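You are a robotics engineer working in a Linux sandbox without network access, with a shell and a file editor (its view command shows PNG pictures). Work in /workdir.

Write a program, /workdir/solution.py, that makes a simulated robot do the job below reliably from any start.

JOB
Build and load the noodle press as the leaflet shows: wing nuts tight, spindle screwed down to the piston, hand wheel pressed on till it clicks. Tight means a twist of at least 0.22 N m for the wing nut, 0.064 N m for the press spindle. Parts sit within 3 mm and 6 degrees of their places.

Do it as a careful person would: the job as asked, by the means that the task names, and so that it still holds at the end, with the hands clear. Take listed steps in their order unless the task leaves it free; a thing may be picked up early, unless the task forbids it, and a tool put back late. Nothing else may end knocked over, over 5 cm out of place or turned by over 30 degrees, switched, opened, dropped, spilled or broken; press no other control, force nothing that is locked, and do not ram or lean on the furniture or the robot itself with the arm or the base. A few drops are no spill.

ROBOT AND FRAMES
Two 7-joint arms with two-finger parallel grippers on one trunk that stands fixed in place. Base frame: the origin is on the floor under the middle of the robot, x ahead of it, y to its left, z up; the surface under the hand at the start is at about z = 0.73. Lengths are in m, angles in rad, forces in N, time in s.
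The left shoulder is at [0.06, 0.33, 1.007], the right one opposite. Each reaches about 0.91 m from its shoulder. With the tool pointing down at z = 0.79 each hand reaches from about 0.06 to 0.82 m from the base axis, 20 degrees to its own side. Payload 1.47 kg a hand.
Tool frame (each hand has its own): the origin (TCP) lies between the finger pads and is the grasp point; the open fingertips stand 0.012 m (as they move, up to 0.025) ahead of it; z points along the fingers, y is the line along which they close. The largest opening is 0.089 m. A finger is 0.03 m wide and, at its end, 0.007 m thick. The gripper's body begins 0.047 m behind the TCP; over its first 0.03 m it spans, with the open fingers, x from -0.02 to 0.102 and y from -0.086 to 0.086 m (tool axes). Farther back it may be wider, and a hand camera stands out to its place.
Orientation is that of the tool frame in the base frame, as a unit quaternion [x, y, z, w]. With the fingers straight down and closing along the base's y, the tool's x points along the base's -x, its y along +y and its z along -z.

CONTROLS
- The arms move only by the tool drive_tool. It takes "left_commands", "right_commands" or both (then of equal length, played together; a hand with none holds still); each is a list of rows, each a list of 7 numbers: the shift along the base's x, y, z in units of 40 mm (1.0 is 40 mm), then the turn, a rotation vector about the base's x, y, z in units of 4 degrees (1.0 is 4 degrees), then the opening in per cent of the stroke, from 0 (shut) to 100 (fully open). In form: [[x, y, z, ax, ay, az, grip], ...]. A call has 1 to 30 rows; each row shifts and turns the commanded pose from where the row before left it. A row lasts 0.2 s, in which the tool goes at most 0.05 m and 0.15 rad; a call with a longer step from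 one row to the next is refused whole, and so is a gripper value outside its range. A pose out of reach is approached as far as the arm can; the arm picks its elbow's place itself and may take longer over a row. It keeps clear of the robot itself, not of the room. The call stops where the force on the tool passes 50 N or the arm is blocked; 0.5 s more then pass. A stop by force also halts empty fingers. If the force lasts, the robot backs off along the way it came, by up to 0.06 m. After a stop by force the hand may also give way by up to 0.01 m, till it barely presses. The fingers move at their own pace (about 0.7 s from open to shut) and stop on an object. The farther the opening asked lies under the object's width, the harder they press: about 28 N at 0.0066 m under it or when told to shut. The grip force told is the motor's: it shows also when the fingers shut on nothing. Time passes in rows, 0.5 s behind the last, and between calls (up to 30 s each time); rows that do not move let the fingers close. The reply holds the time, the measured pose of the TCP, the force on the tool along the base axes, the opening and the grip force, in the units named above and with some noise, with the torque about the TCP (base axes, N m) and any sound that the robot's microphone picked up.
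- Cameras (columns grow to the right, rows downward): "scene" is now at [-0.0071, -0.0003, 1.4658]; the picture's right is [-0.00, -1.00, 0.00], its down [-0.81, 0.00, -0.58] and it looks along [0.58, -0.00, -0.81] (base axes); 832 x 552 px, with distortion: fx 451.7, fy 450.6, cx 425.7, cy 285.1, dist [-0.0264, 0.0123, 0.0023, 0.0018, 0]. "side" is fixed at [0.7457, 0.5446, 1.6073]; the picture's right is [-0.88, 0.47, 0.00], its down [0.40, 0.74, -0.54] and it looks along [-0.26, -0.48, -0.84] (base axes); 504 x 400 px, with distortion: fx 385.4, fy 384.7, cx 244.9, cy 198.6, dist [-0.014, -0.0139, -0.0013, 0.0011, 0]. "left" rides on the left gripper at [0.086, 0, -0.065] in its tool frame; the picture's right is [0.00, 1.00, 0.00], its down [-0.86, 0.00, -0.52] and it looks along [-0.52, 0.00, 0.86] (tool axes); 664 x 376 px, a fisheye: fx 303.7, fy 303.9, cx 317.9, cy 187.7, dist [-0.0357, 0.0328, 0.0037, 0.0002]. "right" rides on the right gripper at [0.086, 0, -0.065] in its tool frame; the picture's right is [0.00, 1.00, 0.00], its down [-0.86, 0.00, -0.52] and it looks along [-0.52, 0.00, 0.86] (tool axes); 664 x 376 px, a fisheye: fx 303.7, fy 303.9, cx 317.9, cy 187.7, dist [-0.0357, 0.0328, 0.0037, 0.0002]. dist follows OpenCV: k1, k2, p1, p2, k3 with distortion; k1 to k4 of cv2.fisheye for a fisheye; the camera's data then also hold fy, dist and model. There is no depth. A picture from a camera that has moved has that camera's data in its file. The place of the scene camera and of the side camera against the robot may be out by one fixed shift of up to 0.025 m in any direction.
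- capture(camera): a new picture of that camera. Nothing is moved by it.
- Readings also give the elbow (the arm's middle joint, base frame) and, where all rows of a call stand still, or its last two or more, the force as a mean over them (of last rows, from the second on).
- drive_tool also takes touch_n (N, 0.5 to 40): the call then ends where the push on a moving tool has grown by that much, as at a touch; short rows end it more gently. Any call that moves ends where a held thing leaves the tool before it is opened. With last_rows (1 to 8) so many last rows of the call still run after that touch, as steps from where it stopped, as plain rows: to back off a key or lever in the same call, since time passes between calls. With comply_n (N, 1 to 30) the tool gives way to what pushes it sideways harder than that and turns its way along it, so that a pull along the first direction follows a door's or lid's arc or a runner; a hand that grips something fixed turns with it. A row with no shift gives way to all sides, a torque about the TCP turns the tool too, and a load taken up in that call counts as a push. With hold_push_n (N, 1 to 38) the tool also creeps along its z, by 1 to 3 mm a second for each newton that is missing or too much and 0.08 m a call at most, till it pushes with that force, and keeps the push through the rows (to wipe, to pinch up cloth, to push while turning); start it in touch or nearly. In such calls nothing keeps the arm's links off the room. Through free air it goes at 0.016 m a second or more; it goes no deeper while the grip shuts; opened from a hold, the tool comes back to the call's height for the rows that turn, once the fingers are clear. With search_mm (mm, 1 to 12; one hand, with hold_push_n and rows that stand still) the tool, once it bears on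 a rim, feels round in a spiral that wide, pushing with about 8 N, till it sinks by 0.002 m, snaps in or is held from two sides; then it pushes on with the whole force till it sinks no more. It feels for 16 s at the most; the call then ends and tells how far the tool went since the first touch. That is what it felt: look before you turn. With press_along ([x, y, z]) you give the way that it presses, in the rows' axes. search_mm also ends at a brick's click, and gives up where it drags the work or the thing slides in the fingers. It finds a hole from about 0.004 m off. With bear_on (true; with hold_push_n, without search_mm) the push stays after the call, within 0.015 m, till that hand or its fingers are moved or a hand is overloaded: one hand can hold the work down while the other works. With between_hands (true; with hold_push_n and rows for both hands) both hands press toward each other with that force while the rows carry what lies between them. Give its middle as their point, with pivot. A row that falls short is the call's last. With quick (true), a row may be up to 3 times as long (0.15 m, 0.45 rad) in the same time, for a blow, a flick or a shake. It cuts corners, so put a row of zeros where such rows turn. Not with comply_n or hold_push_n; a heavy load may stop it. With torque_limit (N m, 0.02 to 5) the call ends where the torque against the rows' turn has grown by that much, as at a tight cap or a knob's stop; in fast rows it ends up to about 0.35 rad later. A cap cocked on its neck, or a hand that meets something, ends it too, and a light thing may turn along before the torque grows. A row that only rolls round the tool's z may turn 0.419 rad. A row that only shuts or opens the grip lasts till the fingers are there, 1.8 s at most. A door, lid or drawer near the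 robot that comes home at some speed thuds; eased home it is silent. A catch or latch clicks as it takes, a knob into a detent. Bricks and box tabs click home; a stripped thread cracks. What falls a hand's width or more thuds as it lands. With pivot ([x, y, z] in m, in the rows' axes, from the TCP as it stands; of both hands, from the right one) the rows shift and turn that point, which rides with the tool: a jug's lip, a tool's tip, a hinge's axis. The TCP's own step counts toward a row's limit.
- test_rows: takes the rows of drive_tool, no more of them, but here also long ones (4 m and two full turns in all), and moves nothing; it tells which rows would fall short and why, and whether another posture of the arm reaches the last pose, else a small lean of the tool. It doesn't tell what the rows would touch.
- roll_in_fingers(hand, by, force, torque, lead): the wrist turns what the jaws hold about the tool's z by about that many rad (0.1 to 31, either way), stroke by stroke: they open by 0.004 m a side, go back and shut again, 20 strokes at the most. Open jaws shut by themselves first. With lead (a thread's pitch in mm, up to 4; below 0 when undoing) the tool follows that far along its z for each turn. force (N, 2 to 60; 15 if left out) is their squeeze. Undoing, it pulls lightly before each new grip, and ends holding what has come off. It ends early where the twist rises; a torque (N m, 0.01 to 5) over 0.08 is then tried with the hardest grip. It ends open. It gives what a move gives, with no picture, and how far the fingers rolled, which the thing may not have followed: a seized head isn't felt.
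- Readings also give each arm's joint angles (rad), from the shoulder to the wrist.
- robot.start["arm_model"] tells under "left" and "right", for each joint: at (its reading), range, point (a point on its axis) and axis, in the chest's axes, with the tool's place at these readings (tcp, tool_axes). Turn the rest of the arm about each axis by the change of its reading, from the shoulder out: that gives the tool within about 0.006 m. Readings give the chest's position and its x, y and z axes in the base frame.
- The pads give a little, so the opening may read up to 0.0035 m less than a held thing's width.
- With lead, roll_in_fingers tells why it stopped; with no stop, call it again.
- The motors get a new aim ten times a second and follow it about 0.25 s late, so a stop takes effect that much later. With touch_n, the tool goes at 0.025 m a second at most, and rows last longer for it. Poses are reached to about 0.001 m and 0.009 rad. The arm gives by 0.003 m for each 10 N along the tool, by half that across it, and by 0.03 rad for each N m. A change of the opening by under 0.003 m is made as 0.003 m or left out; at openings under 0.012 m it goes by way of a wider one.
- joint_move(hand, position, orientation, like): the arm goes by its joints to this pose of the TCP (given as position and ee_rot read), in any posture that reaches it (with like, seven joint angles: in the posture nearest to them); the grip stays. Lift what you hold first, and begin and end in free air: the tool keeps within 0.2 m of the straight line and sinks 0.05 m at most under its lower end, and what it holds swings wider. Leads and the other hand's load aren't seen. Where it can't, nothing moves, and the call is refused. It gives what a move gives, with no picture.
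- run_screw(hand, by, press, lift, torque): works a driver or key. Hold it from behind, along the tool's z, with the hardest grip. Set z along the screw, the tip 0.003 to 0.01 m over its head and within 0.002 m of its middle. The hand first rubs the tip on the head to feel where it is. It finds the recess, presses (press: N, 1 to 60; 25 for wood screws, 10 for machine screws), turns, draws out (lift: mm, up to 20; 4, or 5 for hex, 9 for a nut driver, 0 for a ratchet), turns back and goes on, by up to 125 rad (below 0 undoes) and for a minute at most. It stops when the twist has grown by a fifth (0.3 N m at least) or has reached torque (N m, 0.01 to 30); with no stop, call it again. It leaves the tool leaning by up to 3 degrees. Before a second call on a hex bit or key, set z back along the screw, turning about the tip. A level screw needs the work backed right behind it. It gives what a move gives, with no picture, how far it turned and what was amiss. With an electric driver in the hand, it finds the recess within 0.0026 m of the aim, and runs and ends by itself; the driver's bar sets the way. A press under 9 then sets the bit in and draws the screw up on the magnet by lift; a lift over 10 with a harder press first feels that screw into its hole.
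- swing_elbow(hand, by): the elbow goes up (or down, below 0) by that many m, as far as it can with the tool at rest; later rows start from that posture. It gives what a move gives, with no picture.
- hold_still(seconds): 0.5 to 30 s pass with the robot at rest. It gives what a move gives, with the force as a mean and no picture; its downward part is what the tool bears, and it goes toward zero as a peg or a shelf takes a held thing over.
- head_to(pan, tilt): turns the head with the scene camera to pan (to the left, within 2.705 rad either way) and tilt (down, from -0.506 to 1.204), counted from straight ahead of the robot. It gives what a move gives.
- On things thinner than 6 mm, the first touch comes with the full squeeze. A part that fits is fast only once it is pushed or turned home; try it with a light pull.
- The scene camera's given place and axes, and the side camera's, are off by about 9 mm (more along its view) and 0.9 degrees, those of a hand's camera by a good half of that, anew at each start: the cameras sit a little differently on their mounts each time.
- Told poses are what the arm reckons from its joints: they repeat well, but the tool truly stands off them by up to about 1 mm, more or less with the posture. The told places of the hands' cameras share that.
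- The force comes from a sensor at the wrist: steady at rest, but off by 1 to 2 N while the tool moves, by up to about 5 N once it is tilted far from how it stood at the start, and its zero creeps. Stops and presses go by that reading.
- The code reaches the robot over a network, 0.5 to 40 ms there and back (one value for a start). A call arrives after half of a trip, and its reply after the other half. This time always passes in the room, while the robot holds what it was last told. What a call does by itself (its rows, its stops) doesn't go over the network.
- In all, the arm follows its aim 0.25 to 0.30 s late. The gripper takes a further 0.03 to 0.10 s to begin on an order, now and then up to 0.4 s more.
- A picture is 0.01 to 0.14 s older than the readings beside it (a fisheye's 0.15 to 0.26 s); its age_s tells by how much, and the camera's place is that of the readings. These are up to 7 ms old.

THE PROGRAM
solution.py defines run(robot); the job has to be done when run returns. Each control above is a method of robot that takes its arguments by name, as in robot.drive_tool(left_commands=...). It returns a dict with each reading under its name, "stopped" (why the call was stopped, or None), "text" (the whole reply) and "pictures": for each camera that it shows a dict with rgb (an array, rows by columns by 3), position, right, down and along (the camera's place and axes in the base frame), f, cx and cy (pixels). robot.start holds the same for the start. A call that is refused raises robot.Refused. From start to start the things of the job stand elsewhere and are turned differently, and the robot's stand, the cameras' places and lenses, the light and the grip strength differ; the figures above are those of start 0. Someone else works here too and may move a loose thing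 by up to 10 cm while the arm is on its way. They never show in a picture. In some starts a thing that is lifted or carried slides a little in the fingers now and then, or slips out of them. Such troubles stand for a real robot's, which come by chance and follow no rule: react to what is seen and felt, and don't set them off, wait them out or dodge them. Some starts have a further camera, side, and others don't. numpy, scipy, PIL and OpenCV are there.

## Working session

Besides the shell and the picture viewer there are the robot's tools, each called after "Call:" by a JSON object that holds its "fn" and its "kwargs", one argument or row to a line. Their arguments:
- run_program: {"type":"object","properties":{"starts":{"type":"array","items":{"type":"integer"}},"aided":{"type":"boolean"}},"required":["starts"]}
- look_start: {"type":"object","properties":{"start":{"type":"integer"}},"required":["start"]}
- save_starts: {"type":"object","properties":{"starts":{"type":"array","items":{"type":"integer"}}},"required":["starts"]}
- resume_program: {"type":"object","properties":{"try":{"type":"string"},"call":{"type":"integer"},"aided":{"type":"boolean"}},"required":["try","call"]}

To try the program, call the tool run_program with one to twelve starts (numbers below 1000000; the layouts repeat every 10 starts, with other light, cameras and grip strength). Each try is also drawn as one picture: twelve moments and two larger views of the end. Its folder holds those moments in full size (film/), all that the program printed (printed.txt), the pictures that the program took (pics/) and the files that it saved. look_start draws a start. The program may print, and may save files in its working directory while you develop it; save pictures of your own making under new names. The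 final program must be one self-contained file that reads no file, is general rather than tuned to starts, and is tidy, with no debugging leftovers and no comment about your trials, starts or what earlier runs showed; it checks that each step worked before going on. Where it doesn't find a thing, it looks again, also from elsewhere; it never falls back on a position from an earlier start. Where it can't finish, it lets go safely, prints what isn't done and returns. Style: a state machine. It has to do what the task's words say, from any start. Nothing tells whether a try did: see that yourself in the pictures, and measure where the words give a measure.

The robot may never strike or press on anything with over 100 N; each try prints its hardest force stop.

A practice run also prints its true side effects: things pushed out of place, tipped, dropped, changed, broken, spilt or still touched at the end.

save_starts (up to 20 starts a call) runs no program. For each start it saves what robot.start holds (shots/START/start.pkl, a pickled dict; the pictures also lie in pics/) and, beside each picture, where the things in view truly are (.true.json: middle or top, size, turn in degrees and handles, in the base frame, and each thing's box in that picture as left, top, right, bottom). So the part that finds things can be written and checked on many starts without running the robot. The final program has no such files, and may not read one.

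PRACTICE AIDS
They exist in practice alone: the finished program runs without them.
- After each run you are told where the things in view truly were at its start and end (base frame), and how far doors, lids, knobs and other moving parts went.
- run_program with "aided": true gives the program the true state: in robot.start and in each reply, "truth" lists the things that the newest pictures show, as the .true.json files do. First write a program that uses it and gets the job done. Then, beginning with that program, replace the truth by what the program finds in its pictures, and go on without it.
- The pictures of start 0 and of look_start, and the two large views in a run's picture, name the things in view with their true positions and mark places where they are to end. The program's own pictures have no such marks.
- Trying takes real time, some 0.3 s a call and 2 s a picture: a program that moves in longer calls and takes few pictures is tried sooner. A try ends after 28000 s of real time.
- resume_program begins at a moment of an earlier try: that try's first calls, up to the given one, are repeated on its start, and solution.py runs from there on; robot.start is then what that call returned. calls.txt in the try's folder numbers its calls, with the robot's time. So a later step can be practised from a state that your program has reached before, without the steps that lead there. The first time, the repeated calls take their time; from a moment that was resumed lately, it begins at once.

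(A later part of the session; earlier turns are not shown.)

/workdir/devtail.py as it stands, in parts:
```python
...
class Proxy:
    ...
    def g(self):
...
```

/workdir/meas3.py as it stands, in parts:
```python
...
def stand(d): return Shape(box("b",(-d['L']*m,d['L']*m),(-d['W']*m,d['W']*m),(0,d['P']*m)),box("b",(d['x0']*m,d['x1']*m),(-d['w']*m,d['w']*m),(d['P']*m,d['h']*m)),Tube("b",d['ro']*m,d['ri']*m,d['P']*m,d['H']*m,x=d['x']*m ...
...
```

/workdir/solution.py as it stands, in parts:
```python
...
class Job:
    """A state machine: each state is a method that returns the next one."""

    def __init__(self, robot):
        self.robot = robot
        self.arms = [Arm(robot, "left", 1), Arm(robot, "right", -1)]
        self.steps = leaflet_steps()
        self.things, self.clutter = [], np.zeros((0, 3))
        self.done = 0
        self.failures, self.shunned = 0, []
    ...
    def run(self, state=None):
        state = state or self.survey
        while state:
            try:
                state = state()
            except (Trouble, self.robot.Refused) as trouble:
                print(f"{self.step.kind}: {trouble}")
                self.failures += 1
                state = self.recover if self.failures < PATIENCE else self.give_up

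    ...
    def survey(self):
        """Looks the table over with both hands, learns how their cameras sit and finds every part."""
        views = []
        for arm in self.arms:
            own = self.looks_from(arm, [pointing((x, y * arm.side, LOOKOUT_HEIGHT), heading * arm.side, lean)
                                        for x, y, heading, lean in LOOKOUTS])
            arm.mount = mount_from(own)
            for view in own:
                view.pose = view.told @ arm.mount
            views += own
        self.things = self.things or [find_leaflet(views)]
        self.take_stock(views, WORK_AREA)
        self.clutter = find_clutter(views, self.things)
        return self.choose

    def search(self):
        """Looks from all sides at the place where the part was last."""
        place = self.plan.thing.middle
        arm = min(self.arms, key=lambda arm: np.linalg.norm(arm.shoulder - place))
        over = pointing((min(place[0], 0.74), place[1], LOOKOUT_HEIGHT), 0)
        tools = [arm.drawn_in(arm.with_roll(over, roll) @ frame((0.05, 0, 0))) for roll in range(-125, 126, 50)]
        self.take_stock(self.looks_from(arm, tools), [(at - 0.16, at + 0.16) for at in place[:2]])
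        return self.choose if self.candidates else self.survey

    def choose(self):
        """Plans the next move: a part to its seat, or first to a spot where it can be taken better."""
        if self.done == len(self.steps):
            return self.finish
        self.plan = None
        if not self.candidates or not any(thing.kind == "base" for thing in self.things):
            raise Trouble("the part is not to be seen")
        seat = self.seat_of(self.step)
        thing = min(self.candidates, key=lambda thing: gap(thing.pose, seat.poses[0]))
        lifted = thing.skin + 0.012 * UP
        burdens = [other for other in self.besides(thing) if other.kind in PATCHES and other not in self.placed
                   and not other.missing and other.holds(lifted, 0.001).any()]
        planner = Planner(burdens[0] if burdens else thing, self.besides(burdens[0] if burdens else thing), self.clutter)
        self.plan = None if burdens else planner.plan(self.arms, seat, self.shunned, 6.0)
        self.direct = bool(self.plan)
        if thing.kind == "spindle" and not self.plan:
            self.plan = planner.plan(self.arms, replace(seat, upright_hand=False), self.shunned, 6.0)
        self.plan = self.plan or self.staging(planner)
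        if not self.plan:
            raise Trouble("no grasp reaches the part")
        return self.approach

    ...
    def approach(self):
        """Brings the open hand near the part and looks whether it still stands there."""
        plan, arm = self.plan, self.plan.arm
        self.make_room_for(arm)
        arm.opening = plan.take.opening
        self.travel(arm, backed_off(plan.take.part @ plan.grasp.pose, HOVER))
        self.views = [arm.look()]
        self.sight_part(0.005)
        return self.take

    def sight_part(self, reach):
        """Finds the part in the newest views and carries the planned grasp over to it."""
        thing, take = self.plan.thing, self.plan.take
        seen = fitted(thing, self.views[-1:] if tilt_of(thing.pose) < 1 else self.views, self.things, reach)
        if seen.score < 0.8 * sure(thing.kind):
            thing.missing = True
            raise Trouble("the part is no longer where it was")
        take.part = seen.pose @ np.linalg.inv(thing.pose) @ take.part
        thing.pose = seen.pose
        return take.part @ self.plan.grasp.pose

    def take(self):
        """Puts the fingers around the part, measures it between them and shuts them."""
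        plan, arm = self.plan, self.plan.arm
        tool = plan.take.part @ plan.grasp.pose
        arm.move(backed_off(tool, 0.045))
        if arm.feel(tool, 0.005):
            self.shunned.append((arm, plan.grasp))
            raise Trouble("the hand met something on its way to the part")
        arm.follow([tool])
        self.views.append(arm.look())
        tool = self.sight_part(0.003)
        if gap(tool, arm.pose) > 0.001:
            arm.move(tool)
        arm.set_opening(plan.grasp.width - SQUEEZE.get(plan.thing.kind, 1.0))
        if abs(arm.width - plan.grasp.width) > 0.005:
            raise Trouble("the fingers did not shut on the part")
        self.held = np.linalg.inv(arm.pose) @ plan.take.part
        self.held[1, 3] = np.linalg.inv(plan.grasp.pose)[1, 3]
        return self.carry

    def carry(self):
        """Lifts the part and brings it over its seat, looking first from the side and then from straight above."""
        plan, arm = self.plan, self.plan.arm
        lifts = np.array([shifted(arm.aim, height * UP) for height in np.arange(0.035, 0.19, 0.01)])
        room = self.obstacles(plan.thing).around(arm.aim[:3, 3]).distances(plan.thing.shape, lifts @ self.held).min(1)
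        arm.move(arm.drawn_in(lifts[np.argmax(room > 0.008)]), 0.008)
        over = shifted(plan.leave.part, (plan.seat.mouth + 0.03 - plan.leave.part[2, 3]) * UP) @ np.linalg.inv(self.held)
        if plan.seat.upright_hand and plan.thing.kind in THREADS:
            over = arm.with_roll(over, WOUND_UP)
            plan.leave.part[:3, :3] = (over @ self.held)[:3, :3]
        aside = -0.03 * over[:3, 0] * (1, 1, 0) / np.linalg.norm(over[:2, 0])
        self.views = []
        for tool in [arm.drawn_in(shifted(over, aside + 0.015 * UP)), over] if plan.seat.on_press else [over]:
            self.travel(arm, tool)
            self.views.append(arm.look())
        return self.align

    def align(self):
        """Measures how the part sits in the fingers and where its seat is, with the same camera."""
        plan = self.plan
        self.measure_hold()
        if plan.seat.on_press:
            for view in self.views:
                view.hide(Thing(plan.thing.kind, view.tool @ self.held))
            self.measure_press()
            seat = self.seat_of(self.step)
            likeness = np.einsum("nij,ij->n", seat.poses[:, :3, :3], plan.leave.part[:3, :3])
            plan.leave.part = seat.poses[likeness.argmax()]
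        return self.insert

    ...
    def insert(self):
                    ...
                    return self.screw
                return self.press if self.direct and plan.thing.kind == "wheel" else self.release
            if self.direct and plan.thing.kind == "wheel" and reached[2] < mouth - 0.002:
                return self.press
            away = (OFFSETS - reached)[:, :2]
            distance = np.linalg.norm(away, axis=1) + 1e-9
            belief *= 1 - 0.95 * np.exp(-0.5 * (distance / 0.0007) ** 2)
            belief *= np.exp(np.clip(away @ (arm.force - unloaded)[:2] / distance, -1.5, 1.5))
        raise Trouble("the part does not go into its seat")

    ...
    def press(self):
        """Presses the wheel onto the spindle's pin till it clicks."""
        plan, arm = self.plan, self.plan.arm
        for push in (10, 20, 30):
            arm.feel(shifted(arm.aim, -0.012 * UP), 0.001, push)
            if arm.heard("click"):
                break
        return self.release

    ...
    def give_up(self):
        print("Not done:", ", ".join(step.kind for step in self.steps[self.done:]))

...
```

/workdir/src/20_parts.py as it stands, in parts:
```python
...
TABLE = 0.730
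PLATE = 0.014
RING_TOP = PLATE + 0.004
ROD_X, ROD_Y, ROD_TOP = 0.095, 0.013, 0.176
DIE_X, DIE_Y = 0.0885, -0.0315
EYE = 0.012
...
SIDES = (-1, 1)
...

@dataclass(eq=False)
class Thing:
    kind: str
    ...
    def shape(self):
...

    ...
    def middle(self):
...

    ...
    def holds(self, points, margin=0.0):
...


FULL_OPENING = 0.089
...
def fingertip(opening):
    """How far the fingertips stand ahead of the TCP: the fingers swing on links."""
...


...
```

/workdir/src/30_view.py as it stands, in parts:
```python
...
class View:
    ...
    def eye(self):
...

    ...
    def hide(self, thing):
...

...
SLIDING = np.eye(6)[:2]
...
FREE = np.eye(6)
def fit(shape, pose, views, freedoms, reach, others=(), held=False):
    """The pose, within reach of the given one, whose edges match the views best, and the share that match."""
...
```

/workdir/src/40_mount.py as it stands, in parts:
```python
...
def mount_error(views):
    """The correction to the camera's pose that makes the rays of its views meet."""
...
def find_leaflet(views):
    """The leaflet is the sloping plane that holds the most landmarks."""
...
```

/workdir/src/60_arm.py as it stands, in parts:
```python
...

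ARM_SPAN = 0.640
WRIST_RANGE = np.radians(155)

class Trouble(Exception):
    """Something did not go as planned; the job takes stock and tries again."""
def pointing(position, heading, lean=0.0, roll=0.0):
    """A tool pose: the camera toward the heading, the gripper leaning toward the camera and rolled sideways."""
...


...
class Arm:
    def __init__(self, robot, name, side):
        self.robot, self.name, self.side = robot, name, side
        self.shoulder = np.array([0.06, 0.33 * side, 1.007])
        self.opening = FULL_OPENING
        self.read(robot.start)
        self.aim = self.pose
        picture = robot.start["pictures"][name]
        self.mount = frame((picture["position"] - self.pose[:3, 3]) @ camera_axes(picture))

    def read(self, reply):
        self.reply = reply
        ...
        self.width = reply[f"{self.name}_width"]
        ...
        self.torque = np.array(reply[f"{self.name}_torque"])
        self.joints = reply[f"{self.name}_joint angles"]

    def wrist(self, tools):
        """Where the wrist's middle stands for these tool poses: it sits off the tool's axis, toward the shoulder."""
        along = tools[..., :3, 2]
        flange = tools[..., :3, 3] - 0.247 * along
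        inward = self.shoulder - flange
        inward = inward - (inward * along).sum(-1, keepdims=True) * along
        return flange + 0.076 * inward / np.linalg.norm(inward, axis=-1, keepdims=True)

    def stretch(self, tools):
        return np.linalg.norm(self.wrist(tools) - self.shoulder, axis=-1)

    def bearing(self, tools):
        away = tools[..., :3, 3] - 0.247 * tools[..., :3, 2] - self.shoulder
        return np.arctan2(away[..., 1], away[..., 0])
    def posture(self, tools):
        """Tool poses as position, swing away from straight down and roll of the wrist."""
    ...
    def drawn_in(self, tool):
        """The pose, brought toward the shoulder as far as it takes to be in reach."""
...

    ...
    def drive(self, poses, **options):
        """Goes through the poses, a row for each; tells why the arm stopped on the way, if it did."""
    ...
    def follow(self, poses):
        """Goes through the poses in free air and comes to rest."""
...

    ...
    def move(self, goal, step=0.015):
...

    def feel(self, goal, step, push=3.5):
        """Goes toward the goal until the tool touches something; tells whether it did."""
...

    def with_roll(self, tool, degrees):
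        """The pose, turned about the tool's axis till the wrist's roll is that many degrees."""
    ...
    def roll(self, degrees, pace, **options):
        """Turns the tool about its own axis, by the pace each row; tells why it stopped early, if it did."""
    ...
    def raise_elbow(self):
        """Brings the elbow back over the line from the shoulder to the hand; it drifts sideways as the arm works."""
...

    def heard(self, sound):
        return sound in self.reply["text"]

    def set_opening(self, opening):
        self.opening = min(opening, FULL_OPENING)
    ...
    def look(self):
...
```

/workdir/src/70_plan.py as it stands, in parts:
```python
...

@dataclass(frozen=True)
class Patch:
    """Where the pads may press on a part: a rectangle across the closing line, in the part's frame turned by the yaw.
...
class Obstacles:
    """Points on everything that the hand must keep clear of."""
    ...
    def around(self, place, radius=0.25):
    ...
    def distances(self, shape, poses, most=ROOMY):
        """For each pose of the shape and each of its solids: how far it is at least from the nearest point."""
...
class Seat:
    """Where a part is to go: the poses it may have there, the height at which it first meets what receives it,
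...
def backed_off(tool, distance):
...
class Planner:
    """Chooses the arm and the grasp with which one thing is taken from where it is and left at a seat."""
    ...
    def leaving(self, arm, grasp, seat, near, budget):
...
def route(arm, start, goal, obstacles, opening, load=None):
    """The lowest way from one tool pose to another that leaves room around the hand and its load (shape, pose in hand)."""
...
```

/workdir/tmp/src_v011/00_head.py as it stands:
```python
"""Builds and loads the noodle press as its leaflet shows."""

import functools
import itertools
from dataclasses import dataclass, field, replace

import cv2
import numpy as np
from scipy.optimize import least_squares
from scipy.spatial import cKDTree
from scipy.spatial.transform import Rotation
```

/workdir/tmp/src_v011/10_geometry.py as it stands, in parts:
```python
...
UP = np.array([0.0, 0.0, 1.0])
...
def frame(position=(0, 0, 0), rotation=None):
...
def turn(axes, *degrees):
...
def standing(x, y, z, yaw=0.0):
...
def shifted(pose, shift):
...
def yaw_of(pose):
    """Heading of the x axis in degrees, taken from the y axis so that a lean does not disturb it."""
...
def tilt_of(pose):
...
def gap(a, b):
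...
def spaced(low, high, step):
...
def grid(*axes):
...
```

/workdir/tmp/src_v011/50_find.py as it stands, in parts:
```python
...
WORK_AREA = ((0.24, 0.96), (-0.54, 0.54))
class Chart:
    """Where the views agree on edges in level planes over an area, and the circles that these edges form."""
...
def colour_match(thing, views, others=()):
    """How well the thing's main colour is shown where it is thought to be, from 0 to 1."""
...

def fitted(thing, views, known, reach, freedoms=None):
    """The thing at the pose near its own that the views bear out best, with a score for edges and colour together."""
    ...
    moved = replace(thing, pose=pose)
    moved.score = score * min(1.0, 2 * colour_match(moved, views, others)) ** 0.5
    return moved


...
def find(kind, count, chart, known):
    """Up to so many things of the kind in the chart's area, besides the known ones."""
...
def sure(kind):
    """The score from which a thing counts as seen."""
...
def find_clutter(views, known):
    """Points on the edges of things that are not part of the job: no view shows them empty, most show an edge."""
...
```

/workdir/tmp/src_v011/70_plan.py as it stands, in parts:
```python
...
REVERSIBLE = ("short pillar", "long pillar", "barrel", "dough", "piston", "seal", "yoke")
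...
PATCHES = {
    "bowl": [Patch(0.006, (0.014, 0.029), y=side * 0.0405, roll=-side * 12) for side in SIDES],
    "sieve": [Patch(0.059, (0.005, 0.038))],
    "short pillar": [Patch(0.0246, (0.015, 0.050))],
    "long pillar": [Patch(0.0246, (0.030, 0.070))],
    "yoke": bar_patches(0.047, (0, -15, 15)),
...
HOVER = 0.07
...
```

View /workdir/tmp/a.png

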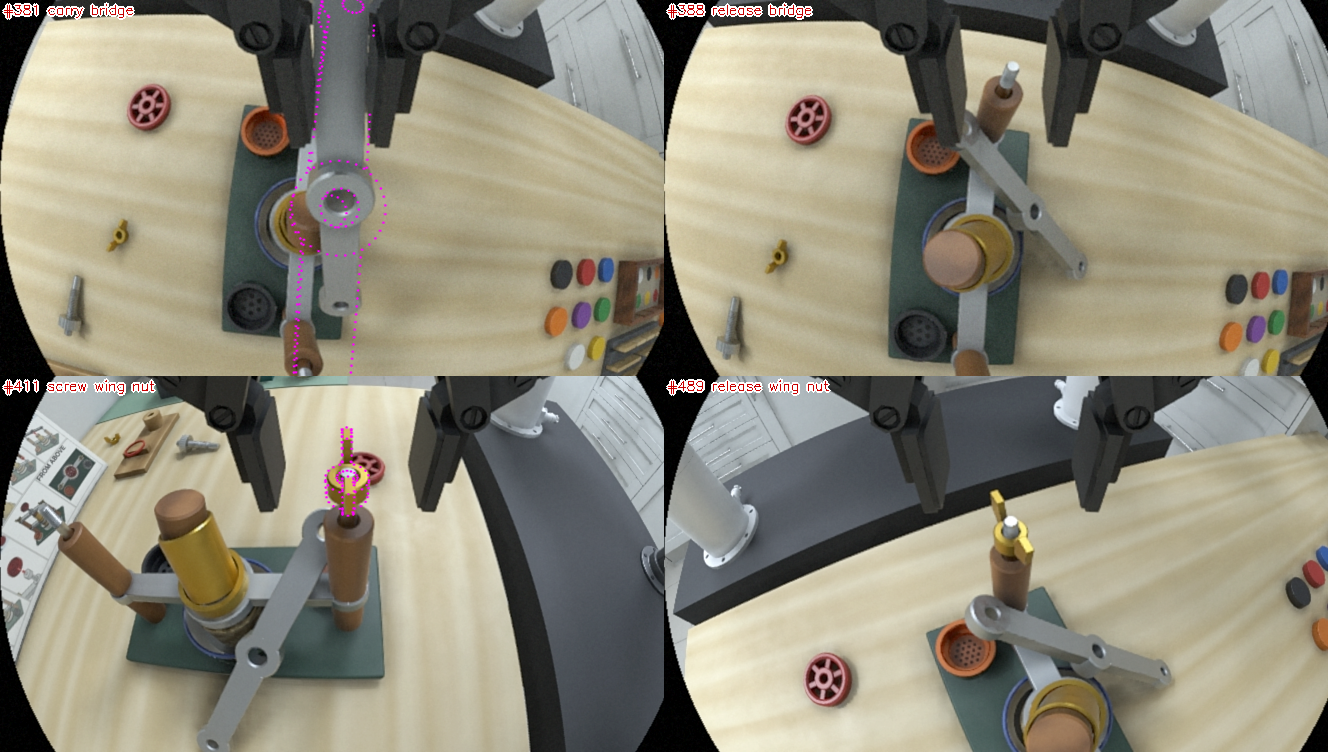

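```bash
cd /workdir
cat > src/80_steps.py <<'EOF'
# ---------------------------------------------------------------- the leaflet's steps

@dataclass(eq=False)
class Step:
    """One part to put in place. In the frame of the part that receives it: its place, and the height of the mouth.
    It may be let slide so far, and be aimed by so much play toward the press's axis.
    A part with a catch stops that high over its place and is screwed or pressed from there."""
    kind: str
    receiver: str
    place: tuple
    mouth: float
    slide: float = 0.0
    play: float = 0.0
    catch: float = 0.0
    thing: Thing = None


def leaflet_steps():
    tip, yoke = ROD_TOP + 0.003, PLATE + 0.050
    bridge = yoke + EYE + 0.070

    def on_rods(kind, z, **more):
        return [Step(kind, "base", (side * ROD_X, ROD_Y, z), tip, **more) for side in SIDES]

    return [Step("bowl", "base", (0, ROD_Y, PLATE), RING_TOP),
            Step("copper die", "base", (-DIE_X, DIE_Y, PLATE), RING_TOP),
            Step("black die", "base", (DIE_X, DIE_Y, PLATE), RING_TOP),
            Step("sieve", "bowl", (0, 0, 0.005), 0.012, play=0.003),
            *on_rods("short pillar", PLATE, slide=0.06),
            Step("yoke", "base", (0, ROD_Y, yoke), tip, slide=0.01),
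            Step("brass die", "yoke", (0, 0, 0), EYE, slide=0.003, play=0.0004),
            Step("seal", "brass die", (0, 0, 0.012), 0.024, slide=0.014, play=0.0004),
            Step("barrel", "brass die", (0, 0, 0.016), 0.024, play=0.0004),
            Step("dough", "barrel", (0, 0, -0.012), 0.050, slide=0.04, play=0.0004),
            Step("piston", "barrel", (0, 0, 0.036), 0.050, slide=0.01, play=0.0004),
            *on_rods("long pillar", yoke + EYE, slide=0.02),
            Step("bridge", "base", (0, ROD_Y, bridge), tip),
            *on_rods("wing nut", bridge + EYE, catch=0.010),
            Step("spindle", "bridge", (0, 0, -0.006), 0.020, catch=0.011),
            Step("wheel", "spindle", (0, 0, 0.064), 0.075, catch=0.006)]


@dataclass(frozen=True)
class Thread:
    """How a part is screwed home: the turn of a stroke in degrees, the opening that clears the part between strokes,
    the twist that tells that it bears, and the twist to end with."""
    stroke: float
    clear: float
    bearing: float
    tight: float


THREADS = {"wing nut": Thread(180, 0.056, 0.16, 0.34), "spindle": Thread(270, 0.044, 0.09, 0.12)}


EOF
cat > src/85_bench.py <<'EOF'
# ---------------------------------------------------------------- what is known of the table

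STOCK = {"base": 1, "stand": 1, "yoke": 1, "bridge": 1, "bowl": 1, "sieve": 1, "brass die": 1, "copper die": 1,
         "black die": 1, "wheel": 1, "seal": 1, "barrel": 1, "long pillar": 2, "short pillar": 2, "piston": 1,
         "dough": 1, "wing nut": 2, "spindle": 1}


def upright(thing, z):
    return standing(*thing.middle[:2], z, yaw_of(thing.pose))


class Bench:
    """The things of the job, those of them that are built into the press, and points on all other things."""

    def __init__(self):
        self.things, self.built, self.clutter = [], [], np.zeros((0, 3))

    def named(self, kind):
        return next((thing for thing in self.built + self.things if thing.kind == kind), None)

    def loose(self, kind):
        return [thing for thing in self.things if thing.kind == kind and thing not in self.built and not thing.missing]

    def besides(self, thing):
        return [other for other in self.things if other is not thing]

    def obstacles(self, without=None):
        return Obstacles(np.vstack([np.zeros((1, 3)), *(other.skin for other in self.besides(without))]))

    def planner(self, thing):
        return Planner(thing, self.besides(thing), self.clutter)

    def burden(self, thing):
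        """A loose part that lies on the thing, or else the thing itself."""
        lifted = thing.skin + 0.012 * UP
        return next((other for kind in PATCHES for other in self.loose(kind)
                     if other is not thing and other.holds(lifted, 0.001).any()), thing)

    def place(self, step):
        """Where the step's part is to stand."""
        base = self.named("base").pose
        spot = carry(self.named(step.receiver).pose, step.place)
        inward = (carry(base, (0, ROD_Y, 0)) - spot) * (0.5, 0.5, 0)
        return standing(*(spot + inward * min(1, step.play / (np.linalg.norm(inward) + 1e-9))), yaw_of(base))

    def seat(self, step):
        place = self.place(step)
        turns = range(0, 360, 180 if step.kind in ("yoke", "bridge") else 15)
        poses = np.array([shifted(place, step.catch * UP) @ turn("z", yaw) for yaw in turns])
        return Seat(poses, place[2, 3] - step.place[2] + step.mouth, step.slide)

    def offset(self, thing, step):
        """How far the thing is from the step's place: to the side, upward, and in tilt."""
        away, tilt = thing.middle - carry(self.place(step), thing.shape.middle), tilt_of(thing.pose)
        return np.linalg.norm(away[:2]), away[2], min(tilt, 180 - tilt) if thing.kind in REVERSIBLE else tilt

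    def free_seats(self, thing):
        """Seats on the bare table, well within the reach of both hands; the best first."""
        others = self.obstacles(thing).sparse
        spots = grid(spaced(0.33, 0.62, 0.02), spaced(-0.34, 0.34, 0.02), [TABLE])
        free = cKDTree(np.vstack([others.points, self.clutter])[:, :2]).query(spots[:, :2])[0]
        far = np.linalg.norm(np.abs(spots) - SHOULDER * (1, -1, 1), axis=1)
        costs = np.maximum(far - 0.66, 0) + 0.1 * np.linalg.norm(spots - thing.middle, axis=1) - 2 * np.minimum(free, 0.11)
        resting = frame((0, 0, 0.005)) @ turn("y", 80) if thing.kind == "spindle" else np.eye(4)
        resting[:2, 3] -= carry(resting, thing.shape.middle)[:2]
        for _ in range(6):
            spot = spots[costs.argmin()]
            costs[np.linalg.norm(spots - spot, axis=1) < 0.07] = np.inf
            poses = np.array([standing(*spot, yaw) @ resting for yaw in range(0, 360, 15)])
            poses = poses[others.distances(thing.shape, poses).min(1) > 0.02]
            if len(poses):
                yield Seat(poses, poses[0, 2, 3] + 0.002, 0.014 * (thing.kind == "seal"), final=False, on_press=False)

    def move_press(self, pose):
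        base = self.named("base")
        change = pose @ np.linalg.inv(base.pose)
        for thing in (base, *self.built):
            thing.pose = change @ thing.pose

    def sight_press(self, views, receiver, known):
        """Measures the base anew, with all that stands on it, and then the part that receives the next one."""
        seen = tracked(self.named("base"), views, known, 0.002)
        if seen.score < 0.6 * sure("base"):
            raise Trouble("the press is not where it was")
        self.move_press(seen.pose)
        if receiver != "base":
            seen = tracked(self.named(receiver), views, known, 0.002, SLIDING)
            if seen.score > 0.6 * sure(receiver):
                self.named(receiver).pose = seen.pose

    def take_stock(self, views, area):
        """Checks the loose things in the area against the views, and looks there for those that are missing."""
        for thing in self.things:
            inside = all(low < at < high for at, (low, high) in zip(thing.middle, area))
            if inside and thing.kind != "leaflet" and thing not in self.built:
                self.check_on(thing, views)
        chart = Chart(views, area)
        for kind, count in STOCK.items():
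            known = [thing for thing in self.things if not thing.missing]
            for new in find(kind, count - sum(thing.kind == kind for thing in known), chart, known):
                lost = [thing for thing in self.things if thing.kind == kind and thing.missing]
                self.update(min(lost, key=lambda thing: gap(thing.pose, new.pose)), new) if lost else self.things.append(new)

    def check_on(self, thing, views):
        known = [other for other in self.things if not other.missing]
        seen = fitted(thing, views, known, 0.003)
        if seen.score < 0.5 and thing.kind in PATCHES:
            seen = max(seen, fitted(thing, views, known, 0.008, FREE), key=lambda fit: fit.score + 0.05 * (fit is seen))
        thing.missing = True
        if seen.score > sure(thing.kind):
            self.update(thing, seen)

    def update(self, thing, seen):
        if thing.kind == "base":
            self.move_press(seen.pose)
        thing.pose, thing.missing = seen.pose, False


EOF
cat > src/90_job.py <<'EOF'
# ---------------------------------------------------------------- the job

# For the left hand, mirrored for the right one: x, y, heading and lean.
LOOKOUTS = [(0.40, 0.22, -160, -10), (0.45, 0.0, -160, -10), (0.62, 0.02, -170, 0), (0.66, 0.28, -150, 0),
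            (0.60, 0.15, -90, 0), (0.68, 0.02, -20, -30), (0.72, 0.28, 0, -30), (0.42, 0.22, 0, -25),
            (0.55, 0.32, 80, 0), (0.60, 0.50, 80, 0)]
LOOKOUT_HEIGHT = 0.98
PARKING = (0.30, 0.50, 1.10)
OFFSETS = grid(spaced(-0.004, 0.004, 0.0004), spaced(-0.004, 0.004, 0.0004), [0.0])
PROBES = 14
WOUND_UP = 135
STROKES = 24
PATIENCE = 12


def lookouts(arm, place, rolls):
    """Tool poses from which the camera sees the place from several sides."""
    over = pointing((min(place[0], 0.74), place[1], max(LOOKOUT_HEIGHT, place[2] + 0.09)), 0)
    return [arm.drawn_in(arm.with_roll(over, roll) @ frame((0.05, 0, 0))) for roll in rolls]


def likely_near(offset, spread):
    """A weight for each of the offsets at which a part is tried on its seat."""
    return 1 / (1 + ((OFFSETS - offset)[:, :2] ** 2).sum(1) / spread ** 2) ** 2


class Job:
    """A state machine: each state is a method that returns the next one."""

    def __init__(self, robot):
        self.robot = robot
        self.arms = [Arm(robot, "left", 1), Arm(robot, "right", -1)]
        self.bench, self.steps = Bench(), leaflet_steps()
        self.plan, self.views = None, []
        self.held, self.sighted = None, None
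        self.begin_step()

    def begin_step(self):
        self.tries, self.shunned, self.fastened = 0, [], False

    def run(self, state=None):
        state = state or self.survey
        while state:
            try:
                state = state()
            except (Trouble, self.robot.Refused) as trouble:
                print(f"{self.step.kind}: {trouble}")
                self.tries += 1
                state = self.recover if self.tries < PATIENCE + 4 else self.give_up

    # The step at hand

    @property
    def remaining(self):
        return self.steps[len(self.bench.built):]

    @property
    def step(self):
        return (self.remaining or self.steps[-1:])[0]

    @property
    def in_hand(self):
        """The part that is held, at the pose that it has now."""
        return replace(self.plan.thing, pose=self.plan.arm.pose @ self.held)

    @property
    def way_home(self):
        """The state that completes this step once its part is in the seat."""
        return self.screw if self.step.kind in THREADS else self.press if self.step.catch else self.release

    def sits(self, thing, within):
        aside, above, tilt = self.bench.offset(thing, self.step)
        return np.hypot(aside, above) < within and tilt < 5 and (self.fastened or not self.step.catch)

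    def mounted(self, thing):
        """Whether the thing is on its thread or pin, so that it must not be lifted."""
        aside, above, tilt = self.bench.offset(thing, self.step)
        return thing.kind == self.step.kind and self.step.catch and aside < 0.005 and tilt < 12 and -0.006 < above < self.step.catch + 0.004

    # Moving about

    def travel(self, arm, goal):
        load = (self.plan.thing.shape, self.held) if self.held is not None and arm is self.plan.arm else None
        opening = arm.width if load else max(arm.width, arm.opening)
        arm.follow(route(arm, arm.aim, goal, self.bench.obstacles(self.plan.thing if load else None), opening, load))

    def park(self, arm):
        parking = pointing(np.multiply(PARKING, (1, arm.side, 1)), 30 * arm.side)
        if gap(arm.aim, parking) > 0.02:
            self.travel(arm, parking)
        if arm.elbow_drift > 0.35:
            arm.raise_elbow()

    def make_room_for(self, arm):
        for other in self.arms:
            if other is not arm or arm.elbow_drift > 0.7:
                self.park(other)

    def looks_from(self, arm, tools):
        self.make_room_for(arm)
        arm.opening, views = FULL_OPENING, []
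        for tool in tools:
            self.travel(arm, tool)
            views.append(arm.look())
        return views

    # Finding and planning

    def survey(self):
        """Looks the table over with both hands, learns how their cameras sit and finds every part."""
        views, bench = [], self.bench
        for arm in self.arms:
            own = self.looks_from(arm, [pointing((x, y * arm.side, LOOKOUT_HEIGHT), heading * arm.side, lean)
                                        for x, y, heading, lean in LOOKOUTS])
            correction = mount_error(own)
            arm.mount = arm.mount @ correction
            for view in own:
                view.pose = view.pose @ correction
            views += own
        bench.things = bench.things or [find_leaflet(views)]
        bench.take_stock(views, WORK_AREA)
        bench.clutter = find_clutter(views, bench.things)
        return self.choose

    def search(self):
        """Looks from all sides at the place where the part was last."""
        thing = self.plan.thing
        arm = min(self.arms, key=lambda arm: np.linalg.norm(arm.shoulder - thing.middle))
        views = self.looks_from(arm, lookouts(arm, thing.middle, range(-125, 126, 50)))
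        self.bench.take_stock(views, [(at - 0.16, at + 0.16) for at in thing.middle[:2]])
        return self.survey if thing.missing else self.choose

    def choose(self):
        """Ticks the step off if its part sits. Else plans a move: to the seat, or first to where a better grasp can be had."""
        self.plan, bench, step = None, self.bench, self.step
        if not self.remaining:
            return self.finish
        if self.tries >= PATIENCE:
            return self.give_up
        if not (bench.loose(step.kind) and bench.loose("base")):
            raise Trouble("the part is not to be seen")
        seat = bench.seat(step)
        thing = min(bench.loose(step.kind), key=lambda thing: gap(thing.pose, seat.poses[0]))
        if self.sits(thing, 0.0025 + 0.0002 * self.tries):
            thing.pose = upright(thing, thing.pose[2, 3] if step.catch else bench.place(step)[2, 3])
            bench.built.append(thing)
            self.begin_step()
            return self.choose
        self.tries += 1
        planner = bench.planner(bench.burden(thing))
        seats = [seat] * (planner.thing is thing)
        if not self.mounted(thing):
            seats = itertools.chain(seats, [replace(seat, final=False)] * (planner.thing.kind == step.kind == "spindle"),
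                                    bench.free_seats(planner.thing))
        self.plan = next(filter(None, (planner.plan(self.arms, seat, self.shunned) for seat in seats)), None)
        if not self.plan:
            raise Trouble("no grasp reaches the part")
        return self.approach

    # Taking a part

    def approach(self):
        """Brings the open hand near the part and looks whether it still stands there."""
        plan, arm = self.plan, self.plan.arm
        self.make_room_for(arm)
        arm.opening, self.views = plan.take.opening, []
        self.travel(arm, backed_off(plan.take.part @ plan.grasp.pose, HOVER))
        self.sight_part(0.005)
        return self.take

    def sight_part(self, reach):
        """Looks at the part and carries the planned grasp over to where it is seen; gives the tool's pose."""
        plan, thing, known = self.plan, self.plan.thing, self.bench.things
        self.views.append(plan.arm.look())
        for views in [self.views[-1:]] * (tilt_of(thing.pose) < 1) + [self.views]:
            seen = tracked(thing, views, known, reach)
            if seen.score > 0.8 * sure(thing.kind):
                plan.take.part = seen.pose @ np.linalg.inv(thing.pose) @ plan.take.part
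                thing.pose = seen.pose
                return plan.take.part @ plan.grasp.pose
        raise Trouble("the part is no longer where it was")

    def take(self):
        """Puts the fingers around the part, measures it between them and shuts them."""
        plan, arm, grasp = self.plan, self.plan.arm, self.plan.grasp
        tool = backed_off(plan.take.part @ grasp.pose, 0.007 * grasp.by_wall)
        arm.move(backed_off(tool, 0.045))
        if arm.feel(tool, 0.005):
            self.shunned.append((arm, grasp))
            raise Trouble("the hand met something on its way to the part")
        arm.follow([tool])
        tool = self.sight_part(0.003)
        if grasp.by_wall:
            arm.move(backed_off(tool, 0.006))
            arm.feel(backed_off(tool, -0.003), 0.0007, 2.0)
            arm.move(backed_off(arm.aim, 0.0005))
        elif gap(tool, arm.pose) > 0.001:
            arm.move(tool)
        arm.set_opening(grasp.shut)
        if not arm.grips(grasp):
            raise Trouble("the fingers did not shut on the part")
        self.held = np.linalg.inv(arm.pose) @ plan.take.part
        self.held[1, 3] = np.linalg.inv(grasp.pose)[1, 3]
        if self.mounted(plan.thing):
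            arm.move(standing(*plan.leave.part[:2, 3], arm.aim[2, 3], yaw_of(arm.aim)) @ turn("y", 180))
            return self.way_home
        self.sighted = self.sight_hold(arm.look(), self.held, 0.0015)
        if self.sighted.score > 0.3:
            self.held[1, 3] = self.sighted.pose[1, 3]
        return self.carry

    def sight_hold(self, view, held, reach):
        """The part in the tool's frame, as the view shows it: it may have slid between the pads or swung about their middle."""
        plan, pose, across = self.plan, view.tool @ held, view.tool[:3, 1]
        pads = carry(view.tool, (0, 0, fingertip(plan.grasp.width) - 0.006))
        freedoms = np.array([[*across, 0, 0, 0], [*UP, 0, 0, 0], [*np.cross(across, pose[:3, 3] - pads), *across]])
        seen, score = fit(plan.thing.shape, pose, [view], freedoms, reach, held=True)
        return Thing(plan.thing.kind, np.linalg.inv(view.tool) @ seen, score)

    def check_hold(self, view):
        """Makes sure that the part is still held, and allows for what it has slid since it was last seen."""
        if not self.plan.arm.grips(self.plan.grasp):
            raise Trouble("the part has left the fingers")
        near, far = (self.sight_hold(view, self.sighted.pose, reach) for reach in (0.0015, 0.008))
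        seen = far if far.score > near.score + 0.08 else near
        change = seen.pose @ np.linalg.inv(self.sighted.pose)
        if seen.score > 0.3 and np.linalg.norm(seen.skin - self.sighted.skin, axis=1).max() > 0.0025:
            self.held, self.sighted = change @ self.held, seen
            if tilt_of(change) > 8 and self.plan.seat.final:
                raise Trouble("the part has swung in the fingers")

    # Putting it in place

    def carry(self):
        """Lifts the part and brings it over its seat, looking first from the side and then from straight above."""
        plan, arm = self.plan, self.plan.arm
        lifts = np.array([shifted(arm.aim, height * UP) for height in np.arange(0.035, 0.19, 0.01)])
        room = self.bench.obstacles(plan.thing).around(arm.aim[:3, 3]).distances(plan.thing.shape, lifts @ self.held).min(1)
        arm.move(arm.drawn_in(lifts[np.argmax(room > 0.008)]), 0.008)
        over = shifted(plan.leave.part, (plan.seat.mouth + 0.03 - plan.leave.part[2, 3]) * UP) @ np.linalg.inv(self.held)
        if plan.seat.final and plan.thing.kind in THREADS:
            over = arm.with_roll(over, WOUND_UP)
            plan.leave.part[:3, :3] = (over @ self.held)[:3, :3]
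        aside = -0.03 * over[:3, 0] * (1, 1, 0) / np.linalg.norm(over[:2, 0])
        self.views = []
        for tool in [arm.drawn_in(shifted(over, aside + 0.015 * UP)), over] if plan.seat.on_press else [over]:
            self.travel(arm, tool)
            self.views.append(arm.look())
        return self.align

    def align(self):
        """Measures how the part sits in the fingers and where its seat is, with the same camera."""
        plan = self.plan
        self.check_hold(self.views[-1])
        if plan.seat.on_press:
            for view in self.views:
                view.hide(Thing(plan.thing.kind, view.tool @ self.held))
            self.bench.sight_press(self.views, self.step.receiver, self.bench.besides(plan.thing))
            poses = self.bench.seat(self.step).poses
            plan.leave.part = poses[np.einsum("nij,ij->n", poses[:, :3, :3], plan.leave.part[:3, :3]).argmax()]
        return self.loosen if plan.grasp.by_wall and plan.seat.on_press else self.insert

    def loosen(self):
        """The seal clings to the inner finger: the outer one is opened clear of the die, and the inner one takes it in alone."""
        plan, arm = self.plan, self.plan.arm
        arm.move(shifted(plan.leave.part, (plan.seat.mouth + 0.003 - plan.leave.part[2, 3]) * UP) @ np.linalg.inv(self.held))
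        width = arm.width
        arm.set_opening(width + 0.011)
        self.held[1, 3] += np.sign(self.held[1, 3]) * (arm.width - width) / 2
        plan.leave.drop, plan.leave.opening = 0.0, arm.opening + 0.014
        return self.insert

    def insert(self):
        """Lowers the part by feel; where it stands on a rim, it is tried a little to the side, the way the rim pushes it."""
        plan, arm = self.plan, self.plan.arm
        rim = plan.seat.mouth - plan.leave.part[2, 3]
        enough = plan.leave.drop + np.clip(0.6 * (rim - plan.leave.drop), 0.002, 0.005)
        belief = likely_near(0, 0.001)
        arm.sounds = ""
        for probe in range(PROBES):
            seated = plan.leave.part @ np.linalg.inv(self.held)
            push = self.lower(shifted(seated, OFFSETS[belief.argmax()]), rim)
            reached = (arm.pose - seated)[:3, 3]
            if reached[2] < enough or not plan.seat.on_press:
                return self.way_home if plan.seat.final else self.release
            if reached[2] < rim - 0.007:
                rim, belief = reached[2], likely_near(reached, 0.0007)
            away = (OFFSETS - reached)[:, :2]
            distance = np.linalg.norm(away, axis=1) + 1e-9
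            belief *= 1 - 0.95 * np.exp(-0.5 * (distance / 0.0007) ** 2)
            belief *= np.exp(np.clip(away @ push / distance, -1.5, 1.5))
            if probe % 4 == 3 and not plan.grasp.by_wall:
                self.check_hold(arm.look())
        arm.move(shifted(arm.aim, 0.02 * UP), 0.005)
        self.shunned += [(arm, plan.grasp)] * (plan.grasp.width > WALL_WIDTH and not self.step.catch)
        raise Trouble("the part does not go into its seat")

    def lower(self, seated, rim):
        """Goes down from just over the rim till something is felt, slowly at both ends of the way; gives the sideways push."""
        arm, last = self.plan.arm, self.plan.leave.drop or -0.003
        level = max(rim, last) + 0.004
        arm.move(shifted(seated, level * UP))
        unloaded = arm.force
        for height, step, push in ((max(rim - 0.026, last), 0.001, 3.5), (last + 0.007, 0.004, 6.0), (last, 0.001, 5.0)):
            if height < level and arm.feel(shifted(seated, height * UP), step, push):
                break
            level = min(level, height)
        return (arm.force - unloaded)[:2]

    def screw(self):
        """Turns the part down its thread stroke by stroke, with a light push, till it bears."""
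        arm, thread = self.plan.arm, THREADS[self.step.kind]
        for _ in range(STROKES):
            if arm.wrist_roll < 45 - WOUND_UP:
                self.regrip(thread)
            pace = 22 if self.bench.offset(self.in_hand, self.step)[1] > 0.004 else 6
            if arm.roll(arm.wrist_roll + WOUND_UP, pace, hold_push_n=3, torque_limit=thread.bearing):
                return self.tighten
        raise Trouble("the thread does not take")

    def regrip(self, thread):
        """Opens, turns back by a stroke and shuts again."""
        arm = self.plan.arm
        arm.set_opening(thread.clear)
        arm.roll(-thread.stroke, 22)
        arm.set_opening(0)
        if not arm.grips(self.plan.grasp):
            raise Trouble("the part is not on its thread")

    def tighten(self):
        """Twists on in small steps till the wrist feels the twist that is wanted."""
        arm, thread = self.plan.arm, THREADS[self.step.kind]
        if arm.wrist_roll < 25 - WOUND_UP:
            self.regrip(thread)
        arm.set_opening(thread.clear)
        slack = arm.resting_twist()
        arm.set_opening(0)
        for _ in range(30):
            arm.roll(1.5, 1.5)
            if arm.torque[2] - slack > thread.tight and arm.resting_twist() - slack > 0.85 * thread.tight:
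                if self.bench.offset(self.in_hand, self.step)[1] > 0.004:
                    raise Trouble("the thread binds before the part is down")
                self.fastened, self.plan.leave.opening = True, thread.clear
                return self.release
        self.tries += 1
        return self.screw if self.tries < PATIENCE else self.recover

    def press(self):
        """Presses the wheel onto the spindle's pin till it clicks."""
        arm = self.plan.arm
        for push in (8, 14, 20, 26, 32):
            if "click" not in arm.sounds:
                arm.feel(shifted(arm.aim, -0.014 * UP), 0.001, push)
        if "click" not in arm.sounds:
            raise Trouble("the wheel does not click")
        self.fastened = True
        return self.release

    def release(self):
        """Lets go and draws the hand back."""
        plan, arm, thing = self.plan, self.plan.arm, self.plan.thing
        thing.pose = self.in_hand.pose
        if tilt_of(plan.leave.part) < 1:
            thing.pose = upright(thing, thing.pose[2, 3] if self.step.catch and plan.seat.on_press else plan.leave.part[2, 3])
        arm.set_opening(plan.leave.opening)
        self.held = None
        arm.move(backed_off(arm.aim, 0.05), 0.008)
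        return self.check

    def check(self):
        """Looks whether the part stands where it was left; in doubt, from other sides too."""
        plan, arm, thing = self.plan, self.plan.arm, self.plan.thing
        views = [arm.look()]
        for tool in [*lookouts(arm, thing.middle, np.clip(arm.wrist_roll + np.array([0, -70, 70]), -140, 140)), None]:
            seen = tracked(thing, views, self.bench.things, 0.003)
            if seen.score > sure(thing.kind) and (not plan.seat.final or self.sits(seen, 0.002)):
                thing.pose = seen.pose
                return self.choose
            if tool is None:
                raise Trouble("the part is not seen where it was left")
            views += self.looks_from(arm, [tool])

    # When something has gone wrong, and at the end

    def recover(self):
        """Sets down what the hand still holds, or draws the empty hand back to look for the part."""
        if not self.plan:
            return self.survey if self.tries < PATIENCE else self.give_up
        plan, arm, thing = self.plan, self.plan.arm, self.plan.thing
        if self.held is not None:
            thing.pose = self.in_hand.pose
            arm.set_opening(plan.grasp.shut)
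            if plan.grasp.by_wall and arm.grips(plan.grasp):
                self.held[1, 3] = self.sighted.pose[1, 3]
                return self.carry
            if arm.grips(plan.grasp) and not self.mounted(thing):
                return self.divert
            if not self.mounted(thing):
                thing.pose = upright(thing, TABLE)
            self.held = None
        arm.set_opening(max(plan.take.opening, arm.opening))
        arm.move(arm.drawn_in(backed_off(arm.aim, 0.05)), 0.008)
        return self.search

    def divert(self):
        """Finds a free spot for the held part, from where it can be taken anew."""
        plan = self.plan
        planner, grasp = self.bench.planner(plan.thing), replace(plan.grasp, pose=np.linalg.inv(self.held))
        for seat in self.bench.free_seats(plan.thing):
            leave = planner.leaving(plan.arm, grasp, seat, planner.others.around(seat.poses[0, :3, 3]), 7.0)
            if leave.part is not None:
                plan.seat, plan.leave = seat, leave
                return self.carry
        raise Trouble("there is no spot to set the part down")

    def give_up(self):
        """Lowers what is still held till it touches, lets go of it and tells what is left."""
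        print("Not done:", ", ".join(step.kind for step in self.remaining))
        with contextlib.suppress(Trouble, self.robot.Refused):
            if self.held is not None:
                arm = self.plan.arm
                arm.feel(shifted(arm.aim, (TABLE - arm.aim[2, 3]) * UP), 0.003)
                arm.set_opening(arm.width + 0.02)
                self.held = None
                arm.move(backed_off(arm.aim, 0.05), 0.008)
        return self.finish

    def finish(self):
        for arm in self.arms:
            with contextlib.suppress(Trouble, self.robot.Refused):
                self.park(arm)


def run(robot):
    Job(robot).run()
EOF
python3 - <<'EOF'
import re
def sub(f,a,b,n=1):
    s=open(f).read(); assert a in s,(f,a); open(f,'w').write(s.replace(a,b) if n==0 else s.replace(a,b,n))
sub('src/00_head.py','import functools','import contextlib\nimport functools')
sub('src/80_steps.py','    catch: float = 0.0\n    thing: Thing = None\n','    catch: float = 0.0\n')
sub('src/80_steps.py','@dataclass(eq=False)\nclass Step','@dataclass(frozen=True)\nclass Step')
f='src/60_arm.py'
sub(f,'ARM_SPAN = 0.640\n','SHOULDER = np.array([0.06, 0.33, 1.007])\nARM_SPAN = 0.640\n')
sub(f,'np.array([0.06, 0.33 * side, 1.007])','SHOULDER * (1, side, 1)')
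sub(f,'        self.opening = FULL_OPENING\n        self.read','        self.opening, self.sounds = FULL_OPENING, ""\n        self.read')
sub(f,'''joint angles"]

''','''joint angles"]
        self.sounds += "".join(line for line in reply["text"].splitlines() if "heard" in line)

    @property
    def wrist_roll(self):
        return np.degrees(self.posture(self.aim)[6])

    @property
    def elbow_drift(self):
        return abs(self.joints[2])

    def grips(self, grasp):
        return abs(self.width - (grasp.shut or grasp.width)) < 0.004 and self.squeeze > 1.2

''')
sub(f,'''    def heard(self, sound):
        return sound in self.reply["text"]

''','''    def resting_twist(self):
        """The torque about the upright, as the mean of a few readings at rest."""
        twists = [self.torque[2]]
        for _ in range(2):
            self.drive([self.aim])
            twists.append(self.torque[2])
        return np.mean(twists)

''')
f='src/50_find.py'
sub(f,'def fitted(thing, views, known, reach, freedoms=None):','def fitted(thing, views, known, reach, freedoms=None, least_colour=0.0):')
sub(f,'min(1.0, 2 * colour_match(moved, views, others)) ** 0.5\n    return moved\n','''np.clip(2 * colour_match(moved, views, others), least_colour, 1) ** 0.5
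    return moved


def tracked(thing, views, known, reach, freedoms=None):
    """As fitted, for a thing that is known to be about there: the hand's shadow may have changed its colour."""
    return fitted(thing, views, known, reach, freedoms, least_colour=0.6)
''')
EOF
python3 -c "
import pickle; r=pickle.load(open('shots/0/start.pkl','rb')); print(r.keys())"
cat > t9.py <<'EOF'
from vis import *
np.set_printoptions(precision=1,suppress=True)
class R:
    start=pickle.load(open('shots/0/start.pkl','rb')); start.setdefault('text',''); Refused=KeyError
def desc(arm,t):
    p=arm.posture(t); return f"sw{np.degrees(np.linalg.norm(p[3:6])):.0f} r{np.degrees(p[6]):.0f} s{arm.stretch(t):.3f}"
only=[a for a in sys.argv[1:] if not a.isdigit()]
for i in [int(a) for a in sys.argv[1:] if a.isdigit()]:
    d=pickle.load(open(f'tmp/pre_{i}.pkl','rb')); J=Job(R); B=J.bench; B.things=[Thing(k,p) for k,p in d['things']]; B.clutter=d['clutter']
    while J.remaining:
        t0=time.time(); st=J.step
        try:
            if only and not any(o in st.kind for o in only) and J.tries==0 and not any(J.sits(t,0.002) for t in B.loose(st.kind)): raise Trouble('skip')
            s=J.choose()
            if not J.plan: continue
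            p=J.plan; g=p.grasp.pose; tip=carry(g,(0,0,fingertip(p.grasp.width))); z=g[:3,2]
            print(f"{i} {p.thing.kind:12s} {'F' if p.seat.final else 'P' if p.seat.on_press else 'S'} {p.arm.name[0]} {p.cost:.1f} ({p.grasp.cost:.1f} {p.take.cost:.1f} {p.leave.cost:.1f}) w{p.grasp.width*1e3:.0f} lean {np.degrees(np.arctan2(-z[0],-z[2])):.0f}/{np.degrees(np.arcsin(z[1])):.0f} tip {(tip*1e3).round()} drop {p.leave.drop*1e3:.0f} | {desc(p.arm,p.take.part@g)} | {desc(p.arm,p.leave.part@g)} {time.time()-t0:.0f}s",flush=True)
            p.thing.pose=p.leave.part
            if p.seat.final: p.thing.pose=shifted(p.leave.part,-st.catch*UP); J.fastened=True
        except Trouble as e:
            th=min(B.loose(st.kind),key=lambda t:gap(t.pose,B.place(st)))
            if str(e)!='skip': print(i,st.kind,'NONE',e,th.middle.round(3).tolist(),round(tilt_of(th.pose)),f'{time.time()-t0:.0f}s',flush=True)
            th.pose=B.place(st); J.fastened=True; J.tries=1
EOF
export OMP_NUM_THREADS=1 OPENBLAS_NUM_THREADS=1; time python3 t9.py 0 1 > tmp/a.txt 2>&1 & python3 t9.py 5 > tmp/b.txt 2>&1; wait; cat tmp/a.txt tmp/b.txt
```

```text
dict_keys(['stopped', 'text', 'time', 'left_position', 'left_ee_rot', 'left_contact_force', 'left_torque', 'left_width', 'left_finger_force', 'left_joint angles', 'left_elbow', 'right_position', 'right_ee_rot', 'right_contact_force', 'right_torque', 'right_width', 'right_finger_force', 'right_joint angles', 'right_elbow', 'chest position', 'chest axes', 'head pan, tilt', 'pictures', 'arm_model'])
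0 bowl         F l 0.8 (0.7 0.0 0.1) w6 lean -0/12 tip [  0. -40.  16.] drop 0 | sw12 r-19 s0.427 | sw12 r17 s0.433 1s
0 copper die   F r 1.1 (0.9 0.0 0.2) w52 lean -7/-0 tip [ 0.  0. 13.] drop 0 | sw7 r-0 s0.380 | sw7 r15 s0.342 0s
0 black die    F r 1.1 (0.9 0.0 0.2) w52 lean -7/-0 tip [ 0.  0. 13.] drop 0 | sw7 r-3 s0.454 | sw7 r12 s0.478 0s
0 sieve        F l 0.8 (0.4 0.0 0.4) w59 lean -0/-0 tip [ 0.  0. 23.] drop 0 | sw0 r2 s0.419 | sw0 r6 s0.413 1s
0 short pillar F l 1.5 (0.1 0.2 1.2) w25 lean -30/-0 tip [ 0.  0. 27.] drop 3 | sw30 r-29 s0.463 | sw30 r-109 s0.364 10s
0 short pillar F l 1.5 (0.1 0.2 1.2) w25 lean -30/-0 tip [ 0.  0. 27.] drop 3 | sw30 r8 s0.511 | sw30 r-19 s0.371 5s
0 yoke         F r 1.5 (1.3 0.1 0.2) w21 lean -0/-0 tip [47.  0.  3.] drop 0 | sw0 r-111 s0.594 | sw0 r-40 s0.509 1s
0 brass die    F r 1.2 (0.9 0.1 0.1) w52 lean -0/-0 tip [ 0.  0. 13.] drop 3 | sw0 r1 s0.278 | sw0 r2 s0.475 0s
0 seal         F r 2.2 (1.0 0.6 0.5) w11 lean -0/-0 tip [ 0. 14.  2.] drop 14 | sw0 r84 s0.574 | sw0 r77 s0.461 0s
0 barrel       F l 0.1 (0.1 0.0 0.0) w40 lean -0/-0 tip [ 0.  0. 15.] drop 0 | sw0 r1 s0.501 | sw0 r6 s0.422 0s
0 dough        F l 3.2 (0.2 0.7 2.2) w32 lean -60/-0 tip [ 7. -0. 37.] drop 40 | sw60 r-34 s0.612 | sw60 r-96 s0.383 5s
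0 piston       F l 0.8 (0.3 0.0 0.5) w33 lean -0/-0 tip [0. 0. 6.] drop 10 | sw0 r-4 s0.593 | sw0 r6 s0.428 2s
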